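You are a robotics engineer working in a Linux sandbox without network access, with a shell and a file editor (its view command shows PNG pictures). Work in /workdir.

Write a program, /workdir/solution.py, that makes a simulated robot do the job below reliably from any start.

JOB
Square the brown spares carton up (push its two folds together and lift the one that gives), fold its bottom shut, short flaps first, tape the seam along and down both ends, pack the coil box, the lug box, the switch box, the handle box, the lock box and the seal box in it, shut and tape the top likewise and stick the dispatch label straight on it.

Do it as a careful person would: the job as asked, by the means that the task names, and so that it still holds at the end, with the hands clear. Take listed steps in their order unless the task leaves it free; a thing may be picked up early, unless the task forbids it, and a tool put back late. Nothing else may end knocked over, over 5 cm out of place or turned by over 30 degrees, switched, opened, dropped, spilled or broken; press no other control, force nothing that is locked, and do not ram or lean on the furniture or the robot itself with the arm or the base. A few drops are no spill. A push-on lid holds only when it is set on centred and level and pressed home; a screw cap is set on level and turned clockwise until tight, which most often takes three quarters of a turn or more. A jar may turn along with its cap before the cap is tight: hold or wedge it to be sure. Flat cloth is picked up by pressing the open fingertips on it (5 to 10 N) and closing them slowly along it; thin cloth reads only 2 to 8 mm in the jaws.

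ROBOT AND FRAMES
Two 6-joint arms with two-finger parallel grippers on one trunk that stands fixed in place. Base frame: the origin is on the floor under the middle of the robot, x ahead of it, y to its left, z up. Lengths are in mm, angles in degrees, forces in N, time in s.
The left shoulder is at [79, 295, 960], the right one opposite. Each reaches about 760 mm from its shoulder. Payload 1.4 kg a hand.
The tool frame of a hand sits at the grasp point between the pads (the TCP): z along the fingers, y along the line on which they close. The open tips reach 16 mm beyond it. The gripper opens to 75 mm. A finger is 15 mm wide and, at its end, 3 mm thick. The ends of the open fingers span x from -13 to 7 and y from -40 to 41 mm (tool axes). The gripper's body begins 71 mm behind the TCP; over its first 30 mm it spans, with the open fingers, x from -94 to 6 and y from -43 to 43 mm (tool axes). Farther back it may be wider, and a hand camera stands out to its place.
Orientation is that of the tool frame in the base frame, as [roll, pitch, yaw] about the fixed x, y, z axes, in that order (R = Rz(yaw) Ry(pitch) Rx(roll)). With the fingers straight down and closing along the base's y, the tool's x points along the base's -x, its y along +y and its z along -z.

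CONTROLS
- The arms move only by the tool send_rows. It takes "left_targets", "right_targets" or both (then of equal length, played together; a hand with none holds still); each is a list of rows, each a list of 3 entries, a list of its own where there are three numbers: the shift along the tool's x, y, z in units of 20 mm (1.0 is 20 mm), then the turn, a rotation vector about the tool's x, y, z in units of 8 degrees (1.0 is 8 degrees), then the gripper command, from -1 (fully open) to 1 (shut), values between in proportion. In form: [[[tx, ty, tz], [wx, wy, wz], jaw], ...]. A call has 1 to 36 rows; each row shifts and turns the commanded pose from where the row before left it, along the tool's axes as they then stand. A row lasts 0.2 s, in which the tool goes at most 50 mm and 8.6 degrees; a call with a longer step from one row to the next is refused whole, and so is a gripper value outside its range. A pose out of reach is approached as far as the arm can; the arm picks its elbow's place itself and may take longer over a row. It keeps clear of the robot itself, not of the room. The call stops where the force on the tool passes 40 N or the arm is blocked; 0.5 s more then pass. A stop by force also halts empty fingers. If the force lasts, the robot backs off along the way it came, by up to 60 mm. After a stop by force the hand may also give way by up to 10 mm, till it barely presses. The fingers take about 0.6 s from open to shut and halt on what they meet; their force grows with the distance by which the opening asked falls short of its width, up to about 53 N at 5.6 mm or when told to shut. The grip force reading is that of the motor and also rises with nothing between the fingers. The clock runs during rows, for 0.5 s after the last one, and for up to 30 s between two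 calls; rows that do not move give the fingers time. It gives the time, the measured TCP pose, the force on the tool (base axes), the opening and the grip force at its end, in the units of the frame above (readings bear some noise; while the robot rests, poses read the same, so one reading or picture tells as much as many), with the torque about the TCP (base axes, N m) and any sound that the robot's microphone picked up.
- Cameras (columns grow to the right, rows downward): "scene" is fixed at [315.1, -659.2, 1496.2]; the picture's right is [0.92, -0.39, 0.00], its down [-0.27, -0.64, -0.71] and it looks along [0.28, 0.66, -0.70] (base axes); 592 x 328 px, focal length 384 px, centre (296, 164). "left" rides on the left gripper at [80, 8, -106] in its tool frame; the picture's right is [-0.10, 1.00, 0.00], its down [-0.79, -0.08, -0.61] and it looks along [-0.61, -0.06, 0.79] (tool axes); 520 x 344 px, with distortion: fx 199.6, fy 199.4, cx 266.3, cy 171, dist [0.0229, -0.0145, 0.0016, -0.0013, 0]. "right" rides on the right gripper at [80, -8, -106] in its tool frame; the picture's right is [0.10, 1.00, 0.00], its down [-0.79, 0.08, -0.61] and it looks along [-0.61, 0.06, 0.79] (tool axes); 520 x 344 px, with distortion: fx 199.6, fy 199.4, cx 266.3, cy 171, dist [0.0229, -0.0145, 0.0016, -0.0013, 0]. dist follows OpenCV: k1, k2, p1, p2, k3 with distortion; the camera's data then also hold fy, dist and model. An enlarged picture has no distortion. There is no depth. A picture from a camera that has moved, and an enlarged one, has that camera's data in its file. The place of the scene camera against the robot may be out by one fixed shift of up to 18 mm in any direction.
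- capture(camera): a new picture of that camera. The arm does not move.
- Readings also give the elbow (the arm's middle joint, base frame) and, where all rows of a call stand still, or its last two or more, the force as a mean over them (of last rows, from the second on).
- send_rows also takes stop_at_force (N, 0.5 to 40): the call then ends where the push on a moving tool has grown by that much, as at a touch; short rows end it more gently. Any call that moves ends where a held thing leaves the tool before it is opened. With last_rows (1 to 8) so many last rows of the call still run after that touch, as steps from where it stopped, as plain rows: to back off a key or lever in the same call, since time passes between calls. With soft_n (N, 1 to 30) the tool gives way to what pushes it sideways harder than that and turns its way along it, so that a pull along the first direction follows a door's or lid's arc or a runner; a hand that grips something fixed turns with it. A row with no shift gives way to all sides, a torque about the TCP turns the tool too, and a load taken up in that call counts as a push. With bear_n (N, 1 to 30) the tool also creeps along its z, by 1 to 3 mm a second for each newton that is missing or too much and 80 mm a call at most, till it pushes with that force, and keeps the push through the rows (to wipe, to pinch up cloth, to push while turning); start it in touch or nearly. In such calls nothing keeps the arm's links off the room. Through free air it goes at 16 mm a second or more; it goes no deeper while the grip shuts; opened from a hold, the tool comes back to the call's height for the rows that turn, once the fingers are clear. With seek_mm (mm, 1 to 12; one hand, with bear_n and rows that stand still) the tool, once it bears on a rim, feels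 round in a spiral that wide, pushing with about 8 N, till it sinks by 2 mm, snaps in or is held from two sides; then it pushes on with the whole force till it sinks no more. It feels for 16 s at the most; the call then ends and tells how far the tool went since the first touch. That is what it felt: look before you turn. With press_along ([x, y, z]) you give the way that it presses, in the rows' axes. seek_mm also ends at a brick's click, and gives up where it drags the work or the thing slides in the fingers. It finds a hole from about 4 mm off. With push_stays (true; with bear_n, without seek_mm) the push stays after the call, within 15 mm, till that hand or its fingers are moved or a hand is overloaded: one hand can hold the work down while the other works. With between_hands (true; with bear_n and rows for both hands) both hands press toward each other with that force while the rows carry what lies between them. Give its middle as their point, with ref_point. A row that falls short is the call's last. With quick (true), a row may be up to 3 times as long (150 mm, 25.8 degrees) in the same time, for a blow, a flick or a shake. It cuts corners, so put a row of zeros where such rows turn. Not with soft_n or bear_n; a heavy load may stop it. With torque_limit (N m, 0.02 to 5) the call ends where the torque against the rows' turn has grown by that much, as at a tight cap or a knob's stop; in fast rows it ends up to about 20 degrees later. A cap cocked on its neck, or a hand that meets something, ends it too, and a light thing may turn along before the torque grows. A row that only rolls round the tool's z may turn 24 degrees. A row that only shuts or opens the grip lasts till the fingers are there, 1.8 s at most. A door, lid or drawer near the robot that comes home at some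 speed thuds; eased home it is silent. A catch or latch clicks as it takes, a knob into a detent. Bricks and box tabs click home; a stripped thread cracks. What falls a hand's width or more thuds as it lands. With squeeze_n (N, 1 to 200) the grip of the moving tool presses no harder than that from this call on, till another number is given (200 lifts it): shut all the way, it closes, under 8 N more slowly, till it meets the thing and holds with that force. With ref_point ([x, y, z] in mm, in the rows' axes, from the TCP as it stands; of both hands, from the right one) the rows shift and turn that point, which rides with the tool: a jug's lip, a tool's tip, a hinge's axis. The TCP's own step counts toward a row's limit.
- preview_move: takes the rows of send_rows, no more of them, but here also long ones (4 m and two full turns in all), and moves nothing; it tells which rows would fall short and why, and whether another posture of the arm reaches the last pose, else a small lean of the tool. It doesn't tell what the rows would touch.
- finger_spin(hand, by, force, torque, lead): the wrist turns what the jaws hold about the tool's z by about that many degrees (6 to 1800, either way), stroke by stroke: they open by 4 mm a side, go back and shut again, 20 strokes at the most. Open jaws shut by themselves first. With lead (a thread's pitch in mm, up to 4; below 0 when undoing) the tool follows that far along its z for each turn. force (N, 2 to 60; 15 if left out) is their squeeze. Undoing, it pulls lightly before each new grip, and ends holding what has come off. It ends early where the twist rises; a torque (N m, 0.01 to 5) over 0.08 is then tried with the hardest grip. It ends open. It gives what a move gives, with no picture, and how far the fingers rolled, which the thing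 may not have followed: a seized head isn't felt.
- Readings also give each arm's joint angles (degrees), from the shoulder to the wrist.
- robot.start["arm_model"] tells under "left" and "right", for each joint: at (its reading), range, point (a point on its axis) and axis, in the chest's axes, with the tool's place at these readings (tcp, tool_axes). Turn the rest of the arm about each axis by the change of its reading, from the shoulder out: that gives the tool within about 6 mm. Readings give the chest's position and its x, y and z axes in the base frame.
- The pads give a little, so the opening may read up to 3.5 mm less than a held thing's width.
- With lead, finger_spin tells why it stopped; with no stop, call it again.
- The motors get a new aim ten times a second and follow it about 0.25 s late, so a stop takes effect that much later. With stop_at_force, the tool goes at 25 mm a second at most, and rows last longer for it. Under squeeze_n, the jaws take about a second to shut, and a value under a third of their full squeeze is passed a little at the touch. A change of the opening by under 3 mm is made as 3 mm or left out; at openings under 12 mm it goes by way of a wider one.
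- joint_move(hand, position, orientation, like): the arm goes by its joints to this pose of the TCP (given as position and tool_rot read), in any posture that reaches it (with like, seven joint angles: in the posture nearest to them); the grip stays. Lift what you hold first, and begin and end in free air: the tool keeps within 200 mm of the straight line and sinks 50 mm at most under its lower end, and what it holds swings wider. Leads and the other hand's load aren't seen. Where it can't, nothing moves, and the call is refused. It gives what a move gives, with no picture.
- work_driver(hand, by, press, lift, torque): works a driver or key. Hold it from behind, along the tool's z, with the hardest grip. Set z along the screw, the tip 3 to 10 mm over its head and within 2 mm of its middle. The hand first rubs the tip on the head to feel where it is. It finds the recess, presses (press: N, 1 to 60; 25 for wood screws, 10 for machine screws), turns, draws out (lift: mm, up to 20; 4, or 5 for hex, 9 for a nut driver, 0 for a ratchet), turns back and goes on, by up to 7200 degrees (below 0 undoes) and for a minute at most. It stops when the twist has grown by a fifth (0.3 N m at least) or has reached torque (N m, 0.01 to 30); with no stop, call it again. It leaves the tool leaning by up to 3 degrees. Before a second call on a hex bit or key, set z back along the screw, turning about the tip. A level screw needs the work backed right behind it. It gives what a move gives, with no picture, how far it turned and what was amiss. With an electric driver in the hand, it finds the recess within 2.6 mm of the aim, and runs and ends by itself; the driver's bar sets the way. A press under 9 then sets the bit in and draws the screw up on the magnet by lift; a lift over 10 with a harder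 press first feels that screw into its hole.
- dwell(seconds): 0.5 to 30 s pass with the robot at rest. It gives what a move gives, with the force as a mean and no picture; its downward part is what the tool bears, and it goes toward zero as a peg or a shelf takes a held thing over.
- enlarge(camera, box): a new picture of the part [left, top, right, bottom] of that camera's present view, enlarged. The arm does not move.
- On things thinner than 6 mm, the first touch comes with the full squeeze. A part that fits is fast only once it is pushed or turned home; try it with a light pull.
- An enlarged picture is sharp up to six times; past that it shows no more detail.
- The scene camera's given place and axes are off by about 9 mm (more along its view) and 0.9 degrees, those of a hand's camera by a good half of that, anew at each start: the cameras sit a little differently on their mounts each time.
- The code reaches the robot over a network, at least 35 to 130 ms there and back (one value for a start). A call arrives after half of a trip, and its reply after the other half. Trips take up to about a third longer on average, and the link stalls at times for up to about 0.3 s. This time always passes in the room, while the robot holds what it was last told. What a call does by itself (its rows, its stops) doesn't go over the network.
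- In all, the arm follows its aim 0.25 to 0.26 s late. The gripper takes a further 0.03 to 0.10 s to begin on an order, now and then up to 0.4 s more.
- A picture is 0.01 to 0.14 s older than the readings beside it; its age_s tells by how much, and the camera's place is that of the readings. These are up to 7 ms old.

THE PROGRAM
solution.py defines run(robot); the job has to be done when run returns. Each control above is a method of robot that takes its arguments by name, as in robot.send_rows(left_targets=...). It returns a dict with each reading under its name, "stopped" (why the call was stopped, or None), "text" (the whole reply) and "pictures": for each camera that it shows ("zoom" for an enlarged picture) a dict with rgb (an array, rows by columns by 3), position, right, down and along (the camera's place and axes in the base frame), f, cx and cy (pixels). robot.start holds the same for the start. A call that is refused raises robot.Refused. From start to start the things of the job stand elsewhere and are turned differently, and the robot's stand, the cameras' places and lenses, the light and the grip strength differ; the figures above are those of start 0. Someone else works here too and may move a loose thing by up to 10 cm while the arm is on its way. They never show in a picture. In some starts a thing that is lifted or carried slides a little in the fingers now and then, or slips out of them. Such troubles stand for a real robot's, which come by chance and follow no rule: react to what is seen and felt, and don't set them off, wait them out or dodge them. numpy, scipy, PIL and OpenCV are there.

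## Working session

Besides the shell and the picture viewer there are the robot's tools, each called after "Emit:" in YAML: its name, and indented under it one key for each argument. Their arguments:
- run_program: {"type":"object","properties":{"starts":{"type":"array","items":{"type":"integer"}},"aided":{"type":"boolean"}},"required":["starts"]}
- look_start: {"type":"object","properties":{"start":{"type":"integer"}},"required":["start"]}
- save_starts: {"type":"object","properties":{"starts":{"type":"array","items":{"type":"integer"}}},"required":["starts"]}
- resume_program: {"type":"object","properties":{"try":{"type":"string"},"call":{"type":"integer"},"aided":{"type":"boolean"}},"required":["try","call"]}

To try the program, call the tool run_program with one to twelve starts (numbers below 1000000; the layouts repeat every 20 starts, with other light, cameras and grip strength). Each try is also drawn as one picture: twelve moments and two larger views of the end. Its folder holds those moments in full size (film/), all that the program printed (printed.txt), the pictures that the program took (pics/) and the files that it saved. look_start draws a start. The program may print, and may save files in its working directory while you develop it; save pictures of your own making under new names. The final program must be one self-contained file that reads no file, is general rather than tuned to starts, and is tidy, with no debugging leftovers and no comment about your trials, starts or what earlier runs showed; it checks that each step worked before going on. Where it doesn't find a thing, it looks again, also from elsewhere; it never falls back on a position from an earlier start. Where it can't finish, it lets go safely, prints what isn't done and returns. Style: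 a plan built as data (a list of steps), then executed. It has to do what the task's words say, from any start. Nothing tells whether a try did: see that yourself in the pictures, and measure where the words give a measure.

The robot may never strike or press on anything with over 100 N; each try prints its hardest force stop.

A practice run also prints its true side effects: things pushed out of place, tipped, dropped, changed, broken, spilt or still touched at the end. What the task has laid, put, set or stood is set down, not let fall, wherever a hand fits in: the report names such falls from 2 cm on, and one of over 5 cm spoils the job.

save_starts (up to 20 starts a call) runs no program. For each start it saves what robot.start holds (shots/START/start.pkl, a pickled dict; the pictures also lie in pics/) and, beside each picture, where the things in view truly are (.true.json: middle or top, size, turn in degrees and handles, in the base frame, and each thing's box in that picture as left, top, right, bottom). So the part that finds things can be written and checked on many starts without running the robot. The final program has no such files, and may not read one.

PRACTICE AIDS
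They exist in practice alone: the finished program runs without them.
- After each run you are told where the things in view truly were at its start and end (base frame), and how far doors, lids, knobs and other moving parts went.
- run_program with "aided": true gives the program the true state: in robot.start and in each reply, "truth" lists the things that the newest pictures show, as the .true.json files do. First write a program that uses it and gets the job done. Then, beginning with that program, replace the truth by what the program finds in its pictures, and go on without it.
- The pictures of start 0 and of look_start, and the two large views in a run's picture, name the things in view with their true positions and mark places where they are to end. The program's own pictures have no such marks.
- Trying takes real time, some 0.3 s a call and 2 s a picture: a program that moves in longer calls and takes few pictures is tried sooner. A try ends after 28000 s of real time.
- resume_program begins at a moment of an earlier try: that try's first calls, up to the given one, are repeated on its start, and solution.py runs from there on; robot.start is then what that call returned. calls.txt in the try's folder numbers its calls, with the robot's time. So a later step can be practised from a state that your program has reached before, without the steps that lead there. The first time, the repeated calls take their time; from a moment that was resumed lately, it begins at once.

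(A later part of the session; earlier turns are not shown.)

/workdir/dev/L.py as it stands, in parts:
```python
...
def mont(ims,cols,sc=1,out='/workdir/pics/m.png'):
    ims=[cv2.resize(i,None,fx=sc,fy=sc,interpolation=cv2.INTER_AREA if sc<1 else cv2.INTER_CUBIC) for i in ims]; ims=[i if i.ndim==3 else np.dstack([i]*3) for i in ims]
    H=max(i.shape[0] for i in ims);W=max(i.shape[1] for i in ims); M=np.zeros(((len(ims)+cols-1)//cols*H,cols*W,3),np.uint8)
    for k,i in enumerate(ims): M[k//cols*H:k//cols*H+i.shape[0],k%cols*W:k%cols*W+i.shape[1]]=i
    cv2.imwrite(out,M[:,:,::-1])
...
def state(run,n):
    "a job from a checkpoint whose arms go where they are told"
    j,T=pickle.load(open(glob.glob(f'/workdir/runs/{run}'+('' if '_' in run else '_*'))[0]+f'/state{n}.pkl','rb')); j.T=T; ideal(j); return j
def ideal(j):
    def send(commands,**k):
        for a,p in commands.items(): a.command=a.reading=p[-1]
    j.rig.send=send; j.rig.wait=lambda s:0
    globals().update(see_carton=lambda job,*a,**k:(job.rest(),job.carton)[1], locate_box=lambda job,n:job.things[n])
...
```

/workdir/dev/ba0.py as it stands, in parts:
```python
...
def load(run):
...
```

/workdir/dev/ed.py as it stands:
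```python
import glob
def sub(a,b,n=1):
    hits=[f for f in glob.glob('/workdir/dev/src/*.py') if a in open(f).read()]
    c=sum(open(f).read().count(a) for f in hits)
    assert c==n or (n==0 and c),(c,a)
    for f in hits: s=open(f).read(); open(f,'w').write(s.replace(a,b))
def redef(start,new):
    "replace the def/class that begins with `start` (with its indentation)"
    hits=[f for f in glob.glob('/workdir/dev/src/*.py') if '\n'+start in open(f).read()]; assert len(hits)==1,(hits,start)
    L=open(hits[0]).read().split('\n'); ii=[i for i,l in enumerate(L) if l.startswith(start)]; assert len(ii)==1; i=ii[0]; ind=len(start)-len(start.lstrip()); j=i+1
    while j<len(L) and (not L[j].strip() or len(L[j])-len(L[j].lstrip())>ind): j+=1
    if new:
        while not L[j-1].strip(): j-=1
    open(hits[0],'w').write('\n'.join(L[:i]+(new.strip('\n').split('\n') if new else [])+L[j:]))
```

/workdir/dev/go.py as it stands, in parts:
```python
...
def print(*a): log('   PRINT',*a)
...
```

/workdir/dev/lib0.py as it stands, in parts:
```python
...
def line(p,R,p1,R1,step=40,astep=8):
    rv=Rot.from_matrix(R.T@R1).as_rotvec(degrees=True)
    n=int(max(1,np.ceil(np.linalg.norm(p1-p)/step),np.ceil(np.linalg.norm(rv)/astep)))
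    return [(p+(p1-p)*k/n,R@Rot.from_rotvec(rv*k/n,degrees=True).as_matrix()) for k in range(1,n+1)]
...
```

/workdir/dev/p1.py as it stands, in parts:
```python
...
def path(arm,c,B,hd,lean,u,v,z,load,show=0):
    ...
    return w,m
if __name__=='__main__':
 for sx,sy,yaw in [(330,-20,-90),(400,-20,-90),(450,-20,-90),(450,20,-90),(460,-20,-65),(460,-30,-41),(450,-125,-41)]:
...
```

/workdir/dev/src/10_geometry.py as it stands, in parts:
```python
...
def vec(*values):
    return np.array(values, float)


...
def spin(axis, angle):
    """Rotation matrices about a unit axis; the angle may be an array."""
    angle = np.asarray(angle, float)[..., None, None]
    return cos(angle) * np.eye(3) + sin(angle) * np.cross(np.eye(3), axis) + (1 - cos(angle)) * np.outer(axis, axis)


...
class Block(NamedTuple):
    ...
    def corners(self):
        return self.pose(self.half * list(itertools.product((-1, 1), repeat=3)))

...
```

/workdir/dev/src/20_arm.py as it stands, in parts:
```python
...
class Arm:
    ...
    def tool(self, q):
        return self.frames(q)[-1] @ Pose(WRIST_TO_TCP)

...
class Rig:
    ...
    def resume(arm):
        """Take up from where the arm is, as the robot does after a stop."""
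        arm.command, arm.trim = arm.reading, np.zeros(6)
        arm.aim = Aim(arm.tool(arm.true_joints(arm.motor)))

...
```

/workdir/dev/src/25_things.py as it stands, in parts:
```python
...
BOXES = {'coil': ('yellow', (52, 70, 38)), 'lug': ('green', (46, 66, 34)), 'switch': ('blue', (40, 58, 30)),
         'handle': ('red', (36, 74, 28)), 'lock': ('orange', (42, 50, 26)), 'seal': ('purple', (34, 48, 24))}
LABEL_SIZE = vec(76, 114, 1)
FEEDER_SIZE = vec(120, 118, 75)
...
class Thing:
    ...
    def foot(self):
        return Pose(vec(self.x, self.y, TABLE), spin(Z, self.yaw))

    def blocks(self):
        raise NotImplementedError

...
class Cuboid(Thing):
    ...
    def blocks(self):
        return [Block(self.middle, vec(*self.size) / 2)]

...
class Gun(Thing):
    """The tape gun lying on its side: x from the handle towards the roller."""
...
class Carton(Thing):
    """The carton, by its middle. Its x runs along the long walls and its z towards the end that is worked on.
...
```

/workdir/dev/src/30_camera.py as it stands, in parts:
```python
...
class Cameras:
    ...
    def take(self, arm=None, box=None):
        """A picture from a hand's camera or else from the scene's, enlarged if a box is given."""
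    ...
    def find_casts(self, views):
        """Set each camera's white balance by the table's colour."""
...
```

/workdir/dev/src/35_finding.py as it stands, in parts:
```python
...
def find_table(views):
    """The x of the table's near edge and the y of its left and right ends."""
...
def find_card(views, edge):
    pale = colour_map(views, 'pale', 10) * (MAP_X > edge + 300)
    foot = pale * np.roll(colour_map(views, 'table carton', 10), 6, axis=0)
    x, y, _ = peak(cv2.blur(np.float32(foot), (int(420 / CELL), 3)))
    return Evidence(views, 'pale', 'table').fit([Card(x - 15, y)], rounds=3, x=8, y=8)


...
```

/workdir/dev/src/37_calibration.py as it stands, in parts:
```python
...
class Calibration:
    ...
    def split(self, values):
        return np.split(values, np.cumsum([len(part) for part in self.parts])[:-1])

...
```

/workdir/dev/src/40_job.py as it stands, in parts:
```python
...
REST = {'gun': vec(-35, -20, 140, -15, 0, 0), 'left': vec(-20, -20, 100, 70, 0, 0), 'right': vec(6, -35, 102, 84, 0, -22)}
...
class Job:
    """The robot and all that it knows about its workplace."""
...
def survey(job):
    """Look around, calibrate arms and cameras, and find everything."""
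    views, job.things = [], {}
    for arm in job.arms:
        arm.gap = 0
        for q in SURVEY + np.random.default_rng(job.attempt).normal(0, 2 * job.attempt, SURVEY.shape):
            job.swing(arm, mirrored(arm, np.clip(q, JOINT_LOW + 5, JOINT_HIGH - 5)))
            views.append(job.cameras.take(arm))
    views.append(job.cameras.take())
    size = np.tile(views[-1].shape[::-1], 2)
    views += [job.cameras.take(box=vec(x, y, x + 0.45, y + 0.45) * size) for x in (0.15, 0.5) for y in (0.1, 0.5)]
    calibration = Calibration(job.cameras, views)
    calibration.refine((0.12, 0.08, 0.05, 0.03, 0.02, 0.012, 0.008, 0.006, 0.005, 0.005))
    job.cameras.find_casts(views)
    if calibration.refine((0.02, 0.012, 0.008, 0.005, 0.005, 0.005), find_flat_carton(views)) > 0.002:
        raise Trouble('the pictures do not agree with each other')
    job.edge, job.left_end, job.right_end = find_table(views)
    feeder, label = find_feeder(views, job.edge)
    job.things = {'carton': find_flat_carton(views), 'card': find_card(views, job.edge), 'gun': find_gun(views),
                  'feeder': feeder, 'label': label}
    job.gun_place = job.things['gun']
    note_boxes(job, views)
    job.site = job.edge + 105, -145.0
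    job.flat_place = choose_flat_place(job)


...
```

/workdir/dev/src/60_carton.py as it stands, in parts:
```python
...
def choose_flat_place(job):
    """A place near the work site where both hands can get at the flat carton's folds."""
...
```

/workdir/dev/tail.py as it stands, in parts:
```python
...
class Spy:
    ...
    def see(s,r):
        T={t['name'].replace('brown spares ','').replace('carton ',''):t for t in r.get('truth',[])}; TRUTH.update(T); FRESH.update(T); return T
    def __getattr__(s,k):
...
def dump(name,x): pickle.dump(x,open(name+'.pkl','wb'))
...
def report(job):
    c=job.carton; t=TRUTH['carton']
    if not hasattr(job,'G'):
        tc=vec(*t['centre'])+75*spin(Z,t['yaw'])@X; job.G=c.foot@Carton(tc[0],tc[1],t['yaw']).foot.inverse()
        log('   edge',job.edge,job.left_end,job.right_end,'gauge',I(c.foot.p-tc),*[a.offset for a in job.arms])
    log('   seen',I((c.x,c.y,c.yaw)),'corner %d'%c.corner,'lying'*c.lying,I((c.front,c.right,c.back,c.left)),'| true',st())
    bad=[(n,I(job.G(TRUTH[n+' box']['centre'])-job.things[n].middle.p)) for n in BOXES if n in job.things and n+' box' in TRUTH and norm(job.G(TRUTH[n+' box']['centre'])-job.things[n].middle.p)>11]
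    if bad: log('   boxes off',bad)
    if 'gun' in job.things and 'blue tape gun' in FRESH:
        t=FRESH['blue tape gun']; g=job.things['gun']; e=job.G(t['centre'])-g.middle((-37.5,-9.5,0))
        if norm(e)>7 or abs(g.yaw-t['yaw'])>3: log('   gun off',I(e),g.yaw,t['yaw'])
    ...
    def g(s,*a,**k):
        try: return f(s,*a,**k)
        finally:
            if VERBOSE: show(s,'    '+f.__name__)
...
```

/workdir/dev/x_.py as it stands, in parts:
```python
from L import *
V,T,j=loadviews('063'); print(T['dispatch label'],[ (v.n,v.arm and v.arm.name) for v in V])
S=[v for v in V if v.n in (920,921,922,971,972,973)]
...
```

```bash
cd /workdir/dev; cat > lay.py <<'E'
from L import *
import L
def layout(s):
    T={}
    for f in glob.glob(f'/workdir/shots/{s}/**/*.true.json',recursive=True):
        d=json.load(open(f)); d=d if isinstance(d,list) else d.get('things',d.get('truth'))
        for t in d: T[t['name'].replace('brown spares ','').replace('carton ','')]=t
    return T
def surveyed(s):
    for d in sorted(glob.glob('/workdir/runs/*_start*'))[::-1]:
        if int(d.split('start')[-1])%20==s and int(os.path.basename(d)[:3])>=65 and os.path.exists(d+'/state38.pkl'): return state(os.path.basename(d),38)
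def mkjob(s):
    f=f'/workdir/dev/cache/job{s}.pkl'; j=surveyed(s)
    if j is None:
      if not os.path.exists(f):
        r=lambda:0; r.start=pickle.load(open(f'/workdir/shots/{s}/start.pkl','rb')); j=Job(r); r.capture=lambda camera:r.start
        V=[j.cameras.take()]; j.cameras.find_casts(V); T=layout(s)
        j.edge,j.left_end,_=find_table(V); j.right_end=j.left_end-1500
        t=T['inside']; c=vec(*t['top'])+spin(Z,t['yaw'])@vec(75,45,0); l=T['dispatch label']
        lab=Cuboid(*l['centre'][:2],l['yaw'],tuple(LABEL_SIZE),74.5); g=T.get('blue tape gun',{'centre':(j.edge+200,c[1]-430,0),'yaw':15}); gc=vec(*g['centre'])+spin(Z,g['yaw'])@vec(37.5,9.5,0)
        j.things={'carton':Carton(c[0],c[1],t['yaw']),'card':find_card(V,j.edge),'gun':Gun(gc[0],gc[1],g['yaw']),'feeder':Cuboid(*lab.foot(26*Y)[:2],lab.yaw,tuple(FEEDER_SIZE)),'label':lab}
        for n in BOXES: j.things[n]=Cuboid(*T[n+' box']['centre'][:2],T[n+' box']['yaw'],BOXES[n][1])
        j.gun_place=j.things['gun']; j.rig.robot=j.rig.reply=None
        for a in j.arms: a.reading=a.tool(REST[a.name]); j.rig.resume(a)
        pickle.dump(j,open(f,'wb'))
      j=pickle.load(open(f,'rb')); ideal(j)
    L.lay_out(j); return j
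def plan_view(j,extra=(),tag=''):
    im=np.full((190,300,3),255,np.uint8); px=lambda P:np.int32(np.stack([(600-P[...,1])/4,(920-P[...,0])/4],-1)); pt=lambda *p:tuple(map(int,px(vec(*p))))
    cv2.rectangle(im,pt(j.edge,j.left_end),pt(999,-900),(238,232,225),-1)
    for y in range(-800,600,100): cv2.line(im,pt(100,y),pt(950,y),(120,120,255) if y==0 else (205,205,205))
    for x in range(200,950,100): cv2.line(im,pt(x,-820),pt(x,600),(120,120,255) if x==400 else (205,205,205))
    for n,t in j.things.items():
        for b in t.blocks(): cv2.fillConvexPoly(im,cv2.convexHull(px(b.corners())),{'carton':(210,170,110),'gun':(0,0,255),'coil':(200,200,0),'lug':(0,160,0),'switch':(0,80,220),'handle':(220,0,0),'lock':(255,128,0),'seal':(150,0,180),'card':(170,170,170)}.get(n,(60,60,60)))
    for b in extra: cv2.polylines(im,[cv2.convexHull(px(b.corners()))],True,(0,0,0))
    cv2.putText(im,str(tag),(5,15),0,.5,(0,0,0)); cv2.rectangle(im,(0,0),(299,189),(0,0,0)); return im
if __name__=='__main__':
    J=[mkjob(s) for s in range(20)]
    print([(s,int(j.edge),int(j.left_end)) for s,j in enumerate(J)])
    mont([plan_view(j,[j.flat_place.hull],s) for s,j in enumerate(J)],5)
E
mkdir -p cache; cat > y_.py <<'E'
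from ed import *
sub('''    job.site = job.edge + 105, -145.0
    job.flat_place = choose_flat_place(job)
''','''    lay_out(job)


def lay_out(job):
    job.site = job.edge + 105, -145.0
    job.flat_place = choose_flat_place(job)
''')
E
python3 y_.py; time python3 lay.py
```

```text
[(0, 480, 428), (1, 260, 340), (2, 348, 392), (3, 300, 492), (4, 292, 384), (5, 340, 344), (6, 356, 340), (7, 272, 408), (8, 248, 272), (9, 248, 292), (10, 264, 424), (11, 264, 428), (12, 432, 488), (13, 272, 164), (14, 312, 200), (15, 312, 268), (16, 480, 384), (17, 308, 392), (18, 396, 388), (19, 456, 444)]
real	0m10.080s
user	0m10.134s
sys	0m0.204s
```

View /workdir/pics/m.png

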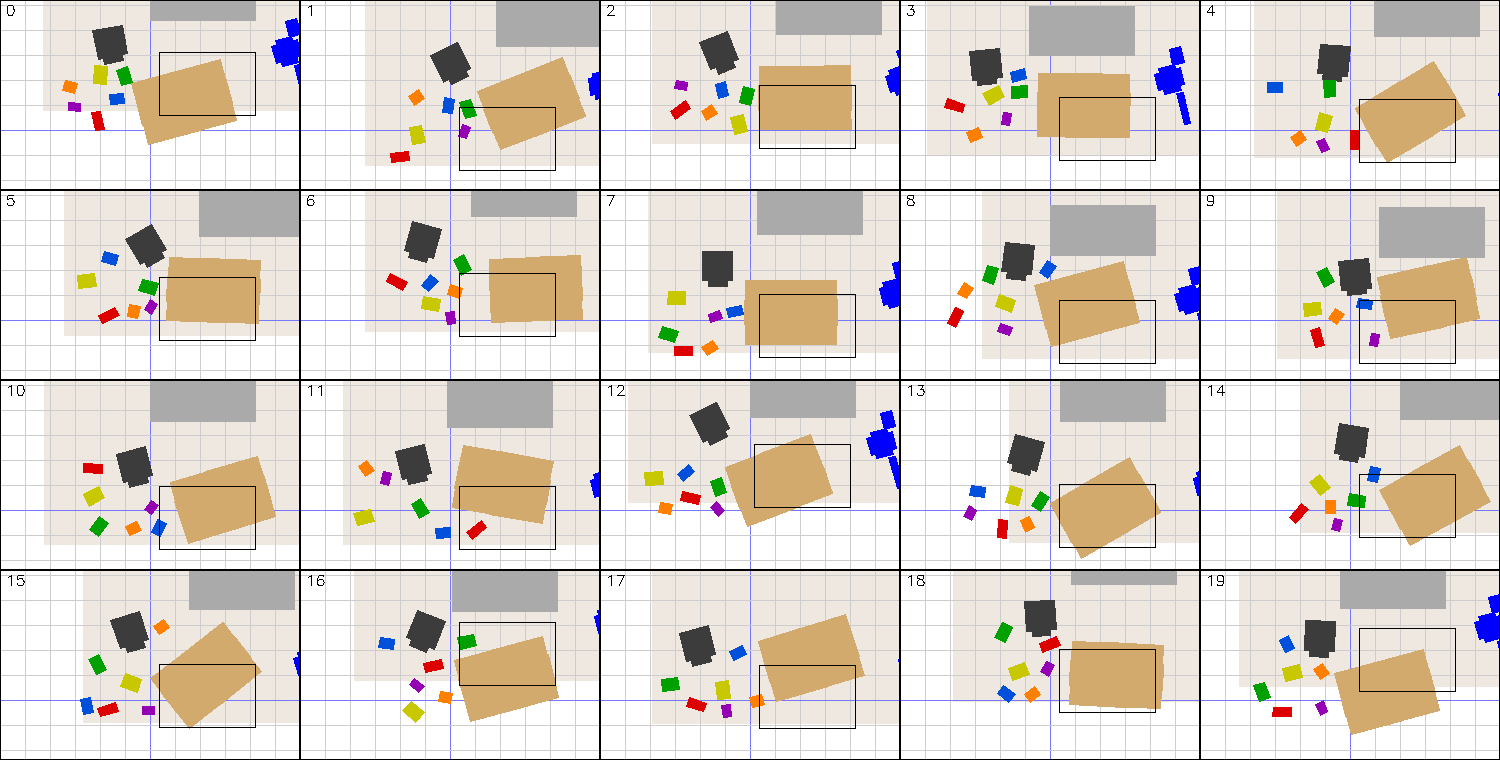

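```bash
cd /workdir/dev; python3 b.py go STOP=1
```

```text
smoke ok send_rows
```

Emit:
run_program:
  starts: [20,4,5,6,7,8,10,11]
  aided: true

```text
start 20: the program ran to its end; ended at 64 s after 38 calls; force stops 0; side effects: none; picture: runs/066_start20/film.png
truly, at the start (base frame, mm): brown spares carton middle [493.0, -65.0, 742.0], turned -75.0 degrees; coil box middle [620.0, 199.0, 759.0], turned -93.0 degrees; brown spares carton inside top [450.0, -76.0, 818.0], turned -75.0 degrees; lug box middle [615.0, 103.0, 757.0], turned 108.0 degrees; switch box middle [524.0, 132.0, 755.0], turned -177.0 degrees; handle box middle [436.0, 208.0, 754.0], turned -80.0 degrees; lock box middle [573.0, 320.0, 753.0], turned -13.0 degrees; seal box middle [492.0, 302.0, 752.0], turned -3.0 degrees; dispatch label middle [725.0, 154.0, 815.0], turned -79.0 degrees; brown spares carton front bottom flap middle [407.0, -88.0, 742.0], turned to 0.0 degrees (shut 90.0, open 0.0); brown spares carton left bottom flap middle [402.0, -53.0, 748.0], turned to 0.0 degrees (shut 90.0, open 0.0); brown spares carton back bottom flap middle [445.0, -233.0, 751.0], turned to 0.0 degrees (shut 90.0, open 0.0); brown spares carton left wall middle [484.0, -31.0, 748.0], turned to 2.0 degrees (shut 90.0, open 0.0); brown spares carton right bottom flap middle [458.0, -266.0, 744.0], turned to -0.0 degrees (shut 90.0, open 0.0); brown spares carton back wall middle [531.0, -210.0, 751.0], turned to 178.0 degrees (shut 90.0, open 0.0); brown spares carton right wall middle [540.0, -245.0, 744.0], turned to 2.0 degrees (shut 90.0, open 0.0)
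truly, at the end (base frame, mm): brown spares carton middle [493.0, -65.0, 742.0], turned -75.0 degrees; coil box middle [620.0, 199.0, 759.0], turned -93.0 degrees; brown spares carton inside top [450.0, -76.0, 818.0], turned -75.0 degrees; lug box middle [615.0, 103.0, 757.0], turned 108.0 degrees; switch box middle [524.0, 132.0, 755.0], turned -177.0 degrees; handle box middle [436.0, 208.0, 754.0], turned -80.0 degrees; lock box middle [573.0, 320.0, 753.0], turned -13.0 degrees; seal box middle [492.0, 302.0, 752.0], turned -3.0 degrees; dispatch label middle [725.0, 154.0, 815.0], turned -79.0 degrees; brown spares carton back bottom flap middle [445.0, -233.0, 751.0], turned to 0.0 degrees (shut 90.0, open 0.0); brown spares carton right bottom flap middle [458.0, -266.0, 744.0], turned to -0.0 degrees (shut 90.0, open 0.0); brown spares carton front bottom flap middle [407.0, -88.0, 742.0], turned to 0.0 degrees (shut 90.0, open 0.0); brown spares carton left bottom flap middle [402.0, -53.0, 748.0], turned to 0.0 degrees (shut 90.0, open 0.0); brown spares carton back wall middle [531.0, -210.0, 751.0], turned to 178.0 degrees (shut 90.0, open 0.0); brown spares carton right wall middle [540.0, -245.0, 744.0], turned to 2.0 degrees (shut 90.0, open 0.0); brown spares carton left wall middle [484.0, -31.0, 748.0], turned to 2.0 degrees (shut 90.0, open 0.0)
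truly, parts that move: brown spares carton front bottom flap turns from 90 (shut) to 0 (open) degrees: 0 at the start, 0 to 0 on the way, 0 at the end; brown spares carton left bottom flap turns from 90 (shut) to 0 (open) degrees: 0 at the start, 0 to 0 on the way, 0 at the end; brown spares carton back bottom flap turns from 90 (shut) to 0 (open) degrees: 0 at the start, 0 to 0 on the way, 0 at the end; brown spares carton left wall turns from 90 (shut) to 0 (open) degrees: 2 at the start, 2 to 2 on the way, 2 at the end; brown spares carton right bottom flap turns from 90 (shut) to 0 (open) degrees: -0 at the start, -0 to -0 on the way, -0 at the end; brown spares carton back wall turns from 90 (shut) to 0 (open) degrees: 178 at the start, 178 to 178 on the way, 178 at the end; brown spares carton right wall turns from 90 (shut) to 0 (open) degrees: 2 at the start, 2 to 2 on the way, 2 at the end; brown spares carton left top flap turns from 90 (shut) to 0 (open) degrees: 0 at the start, 0 to 0 on the way, 0 at the end

start 4: the program ran to its end; ended at 64 s after 38 calls; force stops 0; side effects: none; picture: runs/066_start4/film.png
truly, at the start (base frame, mm): brown spares carton middle [432.0, -178.0, 742.0], turned -59.0 degrees; coil box middle [429.0, 105.0, 759.0], turned 74.0 degrees; brown spares carton inside top [394.0, -201.0, 818.0], turned -59.0 degrees; lug box middle [565.0, 81.0, 757.0], turned 92.0 degrees; switch box middle [570.0, 300.0, 755.0], turned -180.0 degrees; handle box middle [360.0, -18.0, 754.0], turned -90.0 degrees; lock box middle [365.0, 205.0, 753.0], turned -146.0 degrees; seal box middle [337.0, 109.0, 752.0], turned -66.0 degrees; dispatch label middle [654.0, 66.0, 815.0], turned -95.0 degrees; brown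 spares carton left bottom flap middle [341.0, -191.0, 748.0], turned to 0.0 degrees (shut 90.0, open 0.0); brown spares carton front bottom flap middle [356.0, -223.0, 742.0], turned to 0.0 degrees (shut 90.0, open 0.0); brown spares carton left wall middle [414.0, -148.0, 748.0], turned to 2.0 degrees (shut 90.0, open 0.0); brown spares carton left top flap middle [487.0, -104.0, 748.0], turned to 0.0 degrees (shut 90.0, open 0.0); brown spares carton front top flap middle [508.0, -132.0, 742.0], turned to 0.0 degrees (shut 90.0, open 0.0); brown spares carton back bottom flap middle [433.0, -352.0, 751.0], turned to 0.0 degrees (shut 90.0, open 0.0); brown spares carton back wall middle [509.0, -306.0, 751.0], turned to 178.0 degrees (shut 90.0, open 0.0)
truly, at the end (base frame, mm): brown spares carton middle [432.0, -178.0, 742.0], turned -59.0 degrees; coil box middle [429.0, 105.0, 759.0], turned 74.0 degrees; brown spares carton inside top [394.0, -201.0, 818.0], turned -59.0 degrees; lug box middle [565.0, 81.0, 757.0], turned 92.0 degrees; switch box middle [570.0, 300.0, 755.0], turned -180.0 degrees; handle box middle [360.0, -18.0, 754.0], turned -90.0 degrees; lock box middle [365.0, 205.0, 753.0], turned -146.0 degrees; seal box middle [337.0, 109.0, 752.0], turned -66.0 degrees; dispatch label middle [654.0, 66.0, 815.0], turned -95.0 degrees; brown spares carton left bottom flap middle [341.0, -191.0, 748.0], turned to 0.0 degrees (shut 90.0, open 0.0); brown spares carton front bottom flap middle [356.0, -223.0, 742.0], turned to 0.0 degrees (shut 90.0, open 0.0); brown spares carton left wall middle [414.0, -148.0, 748.0], turned to 2.0 degrees (shut 90.0, open 0.0); brown spares carton back bottom flap middle [433.0, -352.0, 751.0], turned to 0.0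 degrees (shut 90.0, open 0.0); brown spares carton left top flap middle [487.0, -104.0, 748.0], turned to 0.0 degrees (shut 90.0, open 0.0); brown spares carton back wall middle [509.0, -306.0, 751.0], turned to 178.0 degrees (shut 90.0, open 0.0); brown spares carton right bottom flap middle [454.0, -380.0, 744.0], turned to -0.0 degrees (shut 90.0, open 0.0)
truly, parts that move: brown spares carton left bottom flap turns from 90 (shut) to 0 (open) degrees: 0 at the start, 0 to 0 on the way, 0 at the end; brown spares carton front bottom flap turns from 90 (shut) to 0 (open) degrees: 0 at the start, 0 to 0 on the way, 0 at the end; brown spares carton left wall turns from 90 (shut) to 0 (open) degrees: 2 at the start, 2 to 2 on the way, 2 at the end; brown spares carton left top flap turns from 90 (shut) to 0 (open) degrees: 0 at the start, 0 to 0 on the way, 0 at the end; brown spares carton front top flap turns from 90 (shut) to 0 (open) degrees: 0 at the start, 0 to 0 on the way, 0 at the end; brown spares carton back bottom flap turns from 90 (shut) to 0 (open) degrees: 0 at the start, 0 to 0 on the way, 0 at the end; brown spares carton back wall turns from 90 (shut) to 0 (open) degrees: 178 at the start, 178 to 178 on the way, 178 at the end; brown spares carton back top flap turns from 90 (shut) to 0 (open) degrees: 0 at the start, 0 to 0 on the way, 0 at the end

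start 5: the program ran to its end; ended at 65 s after 38 calls; force stops 0; side effects: none; picture: runs/066_start5/film.png
truly, at the start (base frame, mm): coil box middle [556.0, 253.0, 759.0], turned -175.0 degrees; brown spares carton inside top [475.0, -178.0, 818.0], turned -92.0 degrees; lug box middle [531.0, 6.0, 757.0], turned -16.0 degrees; switch box middle [646.0, 160.0, 755.0], turned 164.0 degrees; handle box middle [419.0, 165.0, 754.0], turned -153.0 degrees; lock box middle [434.0, 65.0, 753.0], turned -102.0 degrees; seal box middle [452.0, -4.0, 752.0], turned 55.0 degrees; dispatch label middle [680.0, 4.0, 815.0], turned -60.0 degrees; brown spares carton left bottom flap middle [436.0, -142.0, 748.0], turned to 0.0 degrees (shut 90.0, open 0.0); brown spares carton front bottom flap middle [431.0, -177.0, 742.0], turned to 0.0 degrees (shut 90.0, open 0.0); brown spares carton back bottom flap middle [426.0, -327.0, 751.0], turned to 0.0 degrees (shut 90.0, open 0.0); brown spares carton left wall middle [521.0, -144.0, 748.0], turned to 2.0 degrees (shut 90.0, open 0.0); brown spares carton back wall middle [515.0, -329.0, 751.0], turned to 178.0 degrees (shut 90.0, open 0.0); brown spares carton left top flap middle [605.0, -147.0, 748.0], turned to 0.0 degrees (shut 90.0, open 0.0); brown spares carton front top flap middle [608.0, -182.0, 742.0], turned to 0.0 degrees (shut 90.0, open 0.0); label feeder middle [702.0, 17.0, 777.0], turned -60.0 degrees
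truly, at the end (base frame, mm): brown spares carton middle [520.0, -180.0, 742.0], turned -92.0 degrees; coil box middle [556.0, 253.0, 759.0], turned -175.0 degrees; brown spares carton inside top [475.0, -178.0, 818.0], turned -92.0 degrees; lug box middle [531.0, 6.0, 757.0], turned -16.0 degrees; switch box middle [646.0, 160.0, 755.0], turned 164.0 degrees; handle box middle [419.0, 165.0, 754.0], turned -153.0 degrees; lock box middle [434.0, 65.0, 753.0], turned -102.0 degrees; seal box middle [452.0, -4.0, 752.0], turned 55.0 degrees; dispatch label middle [680.0, 4.0, 815.0], turned -60.0 degrees; brown spares carton front bottom flap middle [431.0, -177.0, 742.0], turned to 0.0 degrees (shut 90.0, open 0.0); brown spares carton left bottom flap middle [436.0, -142.0, 748.0], turned to 0.0 degrees (shut 90.0, open 0.0); brown spares carton back bottom flap middle [426.0, -327.0, 751.0], turned to 0.0 degrees (shut 90.0, open 0.0); brown spares carton right bottom flap middle [429.0, -362.0, 744.0], turned to -0.0 degrees (shut 90.0, open 0.0); brown spares carton left wall middle [521.0, -144.0, 748.0], turned to 2.0 degrees (shut 90.0, open 0.0); brown spares carton back wall middle [515.0, -329.0, 751.0], turned to 178.0 degrees (shut 90.0, open 0.0); brown spares carton right wall middle [514.0, -365.0, 744.0], turned to 2.0 degrees (shut 90.0, open 0.0)
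truly, parts that move: brown spares carton left bottom flap turns from 90 (shut) to 0 (open) degrees: 0 at the start, 0 to 0 on the way, 0 at the end; brown spares carton front bottom flap turns from 90 (shut) to 0 (open) degrees: 0 at the start, 0 to 0 on the way, 0 at the end; brown spares carton back bottom flap turns from 90 (shut) to 0 (open) degrees: 0 at the start, 0 to 0 on the way, 0 at the end; brown spares carton left wall turns from 90 (shut) to 0 (open) degrees: 2 at the start, 2 to 2 on the way, 2 at the end; brown spares carton back wall turns from 90 (shut) to 0 (open) degrees: 178 at the start, 178 to 178 on the way, 178 at the end; brown spares carton left top flap turns from 90 (shut) to 0 (open) degrees: 0 at the start, 0 to 0 on the way, 0 at the end; brown spares carton front top flap turns from 90 (shut) to 0 (open) degrees: 0 at the start, 0 to 0 on the way, 0 at the end; brown spares carton back top flap turns from 90 (shut) to 0 (open) degrees: 0 at the start, 0 to 0 on the way, 0 at the end

start 6: the program ran to its end; ended at 62 s after 38 calls; force stops 0; side effects: none; picture: runs/066_start6/film.png
truly, at the start (base frame, mm): brown spares carton middle [520.0, -268.0, 742.0], turned -88.0 degrees; coil box middle [464.0, 77.0, 759.0], turned -10.0 degrees; brown spares carton inside top [476.0, -270.0, 818.0], turned -88.0 degrees; lug box middle [620.0, -49.0, 757.0], turned -61.0 degrees; switch box middle [547.0, 81.0, 755.0], turned 48.0 degrees; handle box middle [552.0, 213.0, 754.0], turned -30.0 degrees; lock box middle [514.0, -19.0, 753.0], turned -16.0 degrees; seal box middle [407.0, -3.0, 752.0], turned 99.0 degrees; dispatch label middle [695.0, 114.0, 815.0], turned -105.0 degrees; brown spares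 carton left bottom flap middle [434.0, -236.0, 748.0], turned to 0.0 degrees (shut 90.0, open 0.0); brown spares carton front bottom flap middle [431.0, -271.0, 742.0], turned to 0.0 degrees (shut 90.0, open 0.0); brown spares carton back bottom flap middle [436.0, -421.0, 751.0], turned to 0.0 degrees (shut 90.0, open 0.0); brown spares carton left wall middle [519.0, -233.0, 748.0], turned to 2.0 degrees (shut 90.0, open 0.0); brown spares carton right bottom flap middle [441.0, -456.0, 744.0], turned to -0.0 degrees (shut 90.0, open 0.0); brown spares carton back wall middle [525.0, -418.0, 751.0], turned to 178.0 degrees (shut 90.0, open 0.0); brown spares carton right wall middle [526.0, -454.0, 744.0], turned to 2.0 degrees (shut 90.0, open 0.0)
truly, at the end (base frame, mm): brown spares carton middle [520.0, -268.0, 742.0], turned -88.0 degrees; coil box middle [464.0, 77.0, 759.0], turned -10.0 degrees; brown spares carton inside top [476.0, -270.0, 818.0], turned -88.0 degrees; lug box middle [620.0, -49.0, 757.0], turned -61.0 degrees; switch box middle [547.0, 81.0, 755.0], turned 48.0 degrees; handle box middle [552.0, 213.0, 754.0], turned -30.0 degrees; lock box middle [514.0, -19.0, 753.0], turned -16.0 degrees; seal box middle [407.0, -3.0, 752.0], turned 99.0 degrees; dispatch label middle [695.0, 114.0, 815.0], turned -105.0 degrees; brown spares carton left bottom flap middle [434.0, -236.0, 748.0], turned to 0.0 degrees (shut 90.0, open 0.0); brown spares carton front bottom flap middle [431.0, -271.0, 742.0], turned to 0.0 degrees (shut 90.0, open 0.0); brown spares carton left wall middle [519.0, -233.0, 748.0], turned to 2.0 degrees (shut 90.0, open 0.0); brown spares carton back bottom flap middle [436.0, -421.0, 751.0], turned to 0.0 degrees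 (shut 90.0, open 0.0); brown spares carton right bottom flap middle [441.0, -456.0, 744.0], turned to -0.0 degrees (shut 90.0, open 0.0); brown spares carton back wall middle [525.0, -418.0, 751.0], turned to 178.0 degrees (shut 90.0, open 0.0)
truly, parts that move: brown spares carton left bottom flap turns from 90 (shut) to 0 (open) degrees: 0 at the start, 0 to 0 on the way, 0 at the end; brown spares carton front bottom flap turns from 90 (shut) to 0 (open) degrees: 0 at the start, 0 to 0 on the way, 0 at the end; brown spares carton back bottom flap turns from 90 (shut) to 0 (open) degrees: 0 at the start, 0 to 0 on the way, 0 at the end; brown spares carton left wall turns from 90 (shut) to 0 (open) degrees: 2 at the start, 2 to 2 on the way, 2 at the end; brown spares carton right bottom flap turns from 90 (shut) to 0 (open) degrees: -0 at the start, -0 to -0 on the way, -0 at the end; brown spares carton back wall turns from 90 (shut) to 0 (open) degrees: 178 at the start, 178 to 178 on the way, 178 at the end; brown spares carton right wall turns from 90 (shut) to 0 (open) degrees: 2 at the start, 2 to 2 on the way, 2 at the end; brown spares carton left top flap turns from 90 (shut) to 0 (open) degrees: 0 at the start, 0 to 0 on the way, 0 at the end

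start 7: the program ran to its end; ended at 65 s after 38 calls; force stops 0; side effects: none; picture: runs/066_start7/film.png
truly, at the start (base frame, mm): brown spares carton middle [430.0, -90.0, 742.0], turned -90.0 degrees; coil box middle [488.0, 293.0, 759.0], turned -1.0 degrees; brown spares carton inside top [385.0, -90.0, 818.0], turned -90.0 degrees; lug box middle [342.0, 326.0, 757.0], turned 164.0 degrees; switch box middle [434.0, 60.0, 755.0], turned 12.0 degrees; handle box middle [275.0, 266.0, 754.0], turned -1.0 degrees; lock box middle [288.0, 160.0, 753.0], turned 34.0 degrees; seal box middle [414.0, 139.0, 752.0], turned 17.0 degrees; dispatch label middle [590.0, 130.0, 815.0], turned -90.0 degrees; brown spares carton front bottom flap middle [341.0, -90.0, 742.0], turned to 0.0 degrees (shut 90.0, open 0.0); brown spares carton left bottom flap middle [345.0, -55.0, 748.0], turned to 0.0 degrees (shut 90.0, open 0.0); brown spares carton back bottom flap middle [341.0, -240.0, 751.0], turned to 0.0 degrees (shut 90.0, open 0.0); brown spares carton left wall middle [430.0, -55.0, 748.0], turned to 2.0 degrees (shut 90.0, open 0.0); brown spares carton back wall middle [430.0, -240.0, 751.0], turned to 178.0 degrees (shut 90.0, open 0.0); brown spares carton left top flap middle [515.0, -55.0, 748.0], turned to 0.0 degrees (shut 90.0, open 0.0); brown spares carton front top flap middle [519.0, -90.0, 742.0], turned to 0.0 degrees (shut 90.0, open 0.0)
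truly, at the end (base frame, mm): brown spares carton middle [430.0, -90.0, 742.0], turned -90.0 degrees; coil box middle [488.0, 293.0, 759.0], turned -1.0 degrees; brown spares carton inside top [385.0, -90.0, 818.0], turned -90.0 degrees; lug box middle [342.0, 326.0, 757.0], turned 164.0 degrees; switch box middle [434.0, 60.0, 755.0], turned 12.0 degrees; handle box middle [275.0, 266.0, 754.0], turned -1.0 degrees; lock box middle [288.0, 160.0, 753.0], turned 34.0 degrees; seal box middle [414.0, 139.0, 752.0], turned 17.0 degrees; dispatch label middle [590.0, 130.0, 815.0], turned -90.0 degrees; brown spares carton back bottom flap middle [341.0, -240.0, 751.0], turned to 0.0 degrees (shut 90.0, open 0.0); brown spares carton right bottom flap middle [345.0, -275.0, 744.0], turned to -0.0 degrees (shut 90.0, open 0.0); brown spares carton back wall middle [430.0, -240.0, 751.0], turned to 178.0 degrees (shut 90.0, open 0.0); brown spares carton front bottom flap middle [341.0, -90.0, 742.0], turned to 0.0 degrees (shut 90.0, open 0.0); brown spares carton right wall middle [430.0, -275.0, 744.0], turned to 2.0 degrees (shut 90.0, open 0.0); brown spares carton left bottom flap middle [345.0, -55.0, 748.0], turned to 0.0 degrees (shut 90.0, open 0.0); brown spares carton left wall middle [430.0, -55.0, 748.0], turned to 2.0 degrees (shut 90.0, open 0.0)
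truly, parts that move: brown spares carton front bottom flap turns from 90 (shut) to 0 (open) degrees: 0 at the start, 0 to 0 on the way, 0 at the end; brown spares carton left bottom flap turns from 90 (shut) to 0 (open) degrees: 0 at the start, 0 to 0 on the way, 0 at the end; brown spares carton back bottom flap turns from 90 (shut) to 0 (open) degrees: 0 at the start, 0 to 0 on the way, 0 at the end; brown spares carton left wall turns from 90 (shut) to 0 (open) degrees: 2 at the start, 2 to 2 on the way, 2 at the end; brown spares carton back wall turns from 90 (shut) to 0 (open) degrees: 178 at the start, 178 to 178 on the way, 178 at the end; brown spares carton left top flap turns from 90 (shut) to 0 (open) degrees: 0 at the start, 0 to 0 on the way, 0 at the end; brown spares carton front top flap turns from 90 (shut) to 0 (open) degrees: 0 at the start, 0 to 0 on the way, 0 at the end; brown spares carton back top flap turns from 90 (shut) to 0 (open) degrees: 0 at the start, 0 to 0 on the way, 0 at the end

start 8: the program ran to its end; ended at 65 s after 38 calls; force stops 0; side effects: none; picture: runs/066_start8/film.png
truly, at the start (base frame, mm): brown spares carton middle [444.0, -76.0, 742.0], turned -75.0 degrees; coil box middle [467.0, 178.0, 759.0], turned 159.0 degrees; brown spares carton inside top [401.0, -88.0, 818.0], turned -75.0 degrees; lug box middle [581.0, 239.0, 757.0], turned 72.0 degrees; switch box middle [602.0, 9.0, 755.0], turned -126.0 degrees; handle box middle [410.0, 379.0, 754.0], turned 63.0 degrees; lock box middle [517.0, 337.0, 753.0], turned -123.0 degrees; seal box middle [363.0, 180.0, 752.0], turned -20.0 degrees; dispatch label middle [620.0, 129.0, 815.0], turned -96.0 degrees; brown spares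 carton left bottom flap middle [353.0, -64.0, 748.0], turned to 0.0 degrees (shut 90.0, open 0.0); brown spares carton front bottom flap middle [358.0, -99.0, 742.0], turned to 0.0 degrees (shut 90.0, open 0.0); brown spares carton left wall middle [435.0, -42.0, 748.0], turned to 2.0 degrees (shut 90.0, open 0.0); brown spares carton back bottom flap middle [397.0, -244.0, 751.0], turned to 0.0 degrees (shut 90.0, open 0.0); brown spares carton back wall middle [483.0, -221.0, 751.0], turned to 178.0 degrees (shut 90.0, open 0.0); brown spares carton right bottom flap middle [410.0, -277.0, 744.0], turned to -0.0 degrees (shut 90.0, open 0.0); brown spares carton left top flap middle [517.0, -20.0, 748.0], turned to 0.0 degrees (shut 90.0, open 0.0)
truly, at the end (base frame, mm): brown spares carton middle [444.0, -76.0, 742.0], turned -75.0 degrees; coil box middle [467.0, 178.0, 759.0], turned 159.0 degrees; brown spares carton inside top [401.0, -88.0, 818.0], turned -75.0 degrees; lug box middle [581.0, 239.0, 757.0], turned 72.0 degrees; switch box middle [602.0, 9.0, 755.0], turned -126.0 degrees; handle box middle [410.0, 379.0, 754.0], turned 63.0 degrees; lock box middle [517.0, 337.0, 753.0], turned -123.0 degrees; seal box middle [363.0, 180.0, 752.0], turned -20.0 degrees; dispatch label middle [620.0, 129.0, 815.0], turned -96.0 degrees; brown spares carton back bottom flap middle [397.0, -244.0, 751.0], turned to 0.0 degrees (shut 90.0, open 0.0); brown spares carton right bottom flap middle [410.0, -277.0, 744.0], turned to -0.0 degrees (shut 90.0, open 0.0); brown spares carton front bottom flap middle [358.0, -99.0, 742.0], turned to 0.0 degrees (shut 90.0, open 0.0); brown spares carton left bottom flap middle [353.0, -64.0, 748.0], turned to 0.0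 degrees (shut 90.0, open 0.0); brown spares carton back wall middle [483.0, -221.0, 751.0], turned to 178.0 degrees (shut 90.0, open 0.0); brown spares carton right wall middle [492.0, -255.0, 744.0], turned to 2.0 degrees (shut 90.0, open 0.0); brown spares carton left wall middle [435.0, -42.0, 748.0], turned to 2.0 degrees (shut 90.0, open 0.0)
truly, parts that move: brown spares carton left bottom flap turns from 90 (shut) to 0 (open) degrees: 0 at the start, 0 to 0 on the way, 0 at the end; brown spares carton front bottom flap turns from 90 (shut) to 0 (open) degrees: 0 at the start, 0 to 0 on the way, 0 at the end; brown spares carton left wall turns from 90 (shut) to 0 (open) degrees: 2 at the start, 2 to 2 on the way, 2 at the end; brown spares carton back bottom flap turns from 90 (shut) to 0 (open) degrees: 0 at the start, 0 to 0 on the way, 0 at the end; brown spares carton back wall turns from 90 (shut) to 0 (open) degrees: 178 at the start, 178 to 178 on the way, 178 at the end; brown spares carton right bottom flap turns from 90 (shut) to 0 (open) degrees: -0 at the start, -0 to -0 on the way, -0 at the end; brown spares carton left top flap turns from 90 (shut) to 0 (open) degrees: 0 at the start, 0 to 0 on the way, 0 at the end; brown spares carton front top flap turns from 90 (shut) to 0 (open) degrees: 0 at the start, 0 to 0 on the way, 0 at the end

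start 10: the program ran to its end; ended at 62 s after 38 calls; force stops 0; side effects: none; picture: runs/066_start10/film.png
truly, at the start (base frame, mm): brown spares carton middle [419.0, -220.0, 742.0], turned -73.0 degrees; coil box middle [455.0, 224.0, 759.0], turned -151.0 degrees; brown spares carton inside top [376.0, -233.0, 818.0], turned -73.0 degrees; lug box middle [335.0, 205.0, 757.0], turned 51.0 degrees; switch box middle [329.0, -35.0, 755.0], turned 64.0 degrees; handle box middle [565.0, 228.0, 754.0], turned 178.0 degrees; lock box middle [326.0, 67.0, 753.0], turned -156.0 degrees; seal box middle [410.0, -6.0, 752.0], turned 52.0 degrees; dispatch label middle [556.0, 57.0, 815.0], turned -76.0 degrees; brown spares carton left bottom flap middle [327.0, -211.0, 748.0], turned to 0.0 degrees (shut 90.0, open 0.0); brown spares carton front bottom flap middle [334.0, -246.0, 742.0], turned to 0.0 degrees (shut 90.0, open 0.0); brown spares carton left wall middle [409.0, -187.0, 748.0], turned to 2.0 degrees (shut 90.0, open 0.0); brown spares carton back bottom flap middle [377.0, -389.0, 751.0], turned to 0.0 degrees (shut 90.0, open 0.0); brown spares carton back wall middle [462.0, -364.0, 751.0], turned to 178.0 degrees (shut 90.0, open 0.0); brown spares carton left top flap middle [490.0, -162.0, 748.0], turned to 0.0 degrees (shut 90.0, open 0.0); brown spares carton front top flap middle [504.0, -195.0, 742.0], turned to 0.0 degrees (shut 90.0, open 0.0)
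truly, at the end (base frame, mm): brown spares carton middle [419.0, -220.0, 742.0], turned -73.0 degrees; coil box middle [455.0, 224.0, 759.0], turned -151.0 degrees; brown spares carton inside top [376.0, -233.0, 818.0], turned -73.0 degrees; lug box middle [335.0, 205.0, 757.0], turned 51.0 degrees; switch box middle [329.0, -35.0, 755.0], turned 64.0 degrees; handle box middle [565.0, 228.0, 754.0], turned 178.0 degrees; lock box middle [326.0, 67.0, 753.0], turned -156.0 degrees; seal box middle [410.0, -6.0, 752.0], turned 52.0 degrees; dispatch label middle [556.0, 57.0, 815.0], turned -76.0 degrees; brown spares carton left bottom flap middle [327.0, -211.0, 748.0], turned to 0.0 degrees (shut 90.0, open 0.0); brown spares carton front bottom flap middle [334.0, -246.0, 742.0], turned to 0.0 degrees (shut 90.0, open 0.0); brown spares carton left wall middle [409.0, -187.0, 748.0], turned to 2.0 degrees (shut 90.0, open 0.0); brown spares carton back bottom flap middle [377.0, -389.0, 751.0], turned to 0.0 degrees (shut 90.0, open 0.0); brown spares carton left top flap middle [490.0, -162.0, 748.0], turned to 0.0 degrees (shut 90.0, open 0.0); brown spares carton back wall middle [462.0, -364.0, 751.0], turned to 178.0 degrees (shut 90.0, open 0.0); brown spares carton front top flap middle [504.0, -195.0, 742.0], turned to 0.0 degrees (shut 90.0, open 0.0)
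truly, parts that move: brown spares carton left bottom flap turns from 90 (shut) to 0 (open) degrees: 0 at the start, 0 to 0 on the way, 0 at the end; brown spares carton front bottom flap turns from 90 (shut) to 0 (open) degrees: 0 at the start, 0 to 0 on the way, 0 at the end; brown spares carton left wall turns from 90 (shut) to 0 (open) degrees: 2 at the start, 2 to 2 on the way, 2 at the end; brown spares carton back bottom flap turns from 90 (shut) to 0 (open) degrees: 0 at the start, 0 to 0 on the way, 0 at the end; brown spares carton back wall turns from 90 (shut) to 0 (open) degrees: 178 at the start, 178 to 178 on the way, 178 at the end; brown spares carton left top flap turns from 90 (shut) to 0 (open) degrees: 0 at the start, 0 to 0 on the way, 0 at the end; brown spares carton front top flap turns from 90 (shut) to 0 (open) degrees: 0 at the start, 0 to 0 on the way, 0 at the end; brown spares carton back top flap turns from 90 (shut) to 0 (open) degrees: 0 at the start, 0 to 0 on the way, 0 at the end

start 11: the program ran to its end; ended at 67 s after 38 calls; force stops 0; side effects: none; picture: runs/066_start11/film.png
truly, at the start (base frame, mm): coil box middle [370.0, 344.0, 759.0], turned -166.0 degrees; brown spares carton inside top [471.0, -129.0, 818.0], turned -100.0 degrees; lug box middle [405.0, 119.0, 757.0], turned -59.0 degrees; switch box middle [307.0, 27.0, 755.0], turned -175.0 degrees; handle box middle [320.0, -107.0, 754.0], turned -141.0 degrees; lock box middle [565.0, 335.0, 753.0], turned 125.0 degrees; seal box middle [527.0, 257.0, 752.0], turned 76.0 degrees; dispatch label middle [566.0, 140.0, 815.0], turned -77.0 degrees; brown spares carton left bottom flap middle [437.0, -88.0, 748.0], turned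 to 0.0 degrees (shut 90.0, open 0.0); brown spares carton front bottom flap middle [427.0, -122.0, 742.0], turned to 0.0 degrees (shut 90.0, open 0.0); brown spares carton back bottom flap middle [402.0, -270.0, 751.0], turned to 0.0 degrees (shut 90.0, open 0.0); brown spares carton left wall middle [521.0, -102.0, 748.0], turned to 2.0 degrees (shut 90.0, open 0.0); label feeder middle [591.0, 146.0, 777.0], turned -77.0 degrees; brown spares carton right bottom flap middle [400.0, -305.0, 744.0], turned to -0.0 degrees (shut 90.0, open 0.0); brown spares carton back wall middle [490.0, -284.0, 751.0], turned to 178.0 degrees (shut 90.0, open 0.0); brown spares carton right wall middle [484.0, -319.0, 744.0], turned to 2.0 degrees (shut 90.0, open 0.0)
truly, at the end (base frame, mm): brown spares carton middle [515.0, -137.0, 742.0], turned -100.0 degrees; coil box middle [370.0, 344.0, 759.0], turned -166.0 degrees; brown spares carton inside top [471.0, -129.0, 818.0], turned -100.0 degrees; lug box middle [405.0, 119.0, 757.0], turned -59.0 degrees; switch box middle [307.0, 27.0, 755.0], turned -175.0 degrees; handle box middle [320.0, -107.0, 754.0], turned -141.0 degrees; lock box middle [565.0, 335.0, 753.0], turned 125.0 degrees; seal box middle [527.0, 257.0, 752.0], turned 76.0 degrees; dispatch label middle [566.0, 140.0, 815.0], turned -77.0 degrees; brown spares carton back bottom flap middle [402.0, -270.0, 751.0], turned to 0.0 degrees (shut 90.0, open 0.0); brown spares carton right bottom flap middle [400.0, -305.0, 744.0], turned to -0.0 degrees (shut 90.0, open 0.0); brown spares carton front bottom flap middle [427.0, -122.0, 742.0], turned to 0.0 degrees (shut 90.0, open 0.0); brown spares carton left bottom flap middle [437.0, -88.0, 748.0],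 turned to 0.0 degrees (shut 90.0, open 0.0); brown spares carton back wall middle [490.0, -284.0, 751.0], turned to 178.0 degrees (shut 90.0, open 0.0); brown spares carton right wall middle [484.0, -319.0, 744.0], turned to 2.0 degrees (shut 90.0, open 0.0); brown spares carton left wall middle [521.0, -102.0, 748.0], turned to 2.0 degrees (shut 90.0, open 0.0)
truly, parts that move: brown spares carton left bottom flap turns from 90 (shut) to 0 (open) degrees: 0 at the start, 0 to 0 on the way, 0 at the end; brown spares carton front bottom flap turns from 90 (shut) to 0 (open) degrees: 0 at the start, 0 to 0 on the way, 0 at the end; brown spares carton back bottom flap turns from 90 (shut) to 0 (open) degrees: 0 at the start, 0 to 0 on the way, 0 at the end; brown spares carton left wall turns from 90 (shut) to 0 (open) degrees: 2 at the start, 2 to 2 on the way, 2 at the end; brown spares carton right bottom flap turns from 90 (shut) to 0 (open) degrees: -0 at the start, -0 to -0 on the way, -0 at the end; brown spares carton back wall turns from 90 (shut) to 0 (open) degrees: 178 at the start, 178 to 178 on the way, 178 at the end; brown spares carton right wall turns from 90 (shut) to 0 (open) degrees: 2 at the start, 2 to 2 on the way, 2 at the end; brown spares carton left top flap turns from 90 (shut) to 0 (open) degrees: 0 at the start, 0 to 0 on the way, 0 at the end
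```

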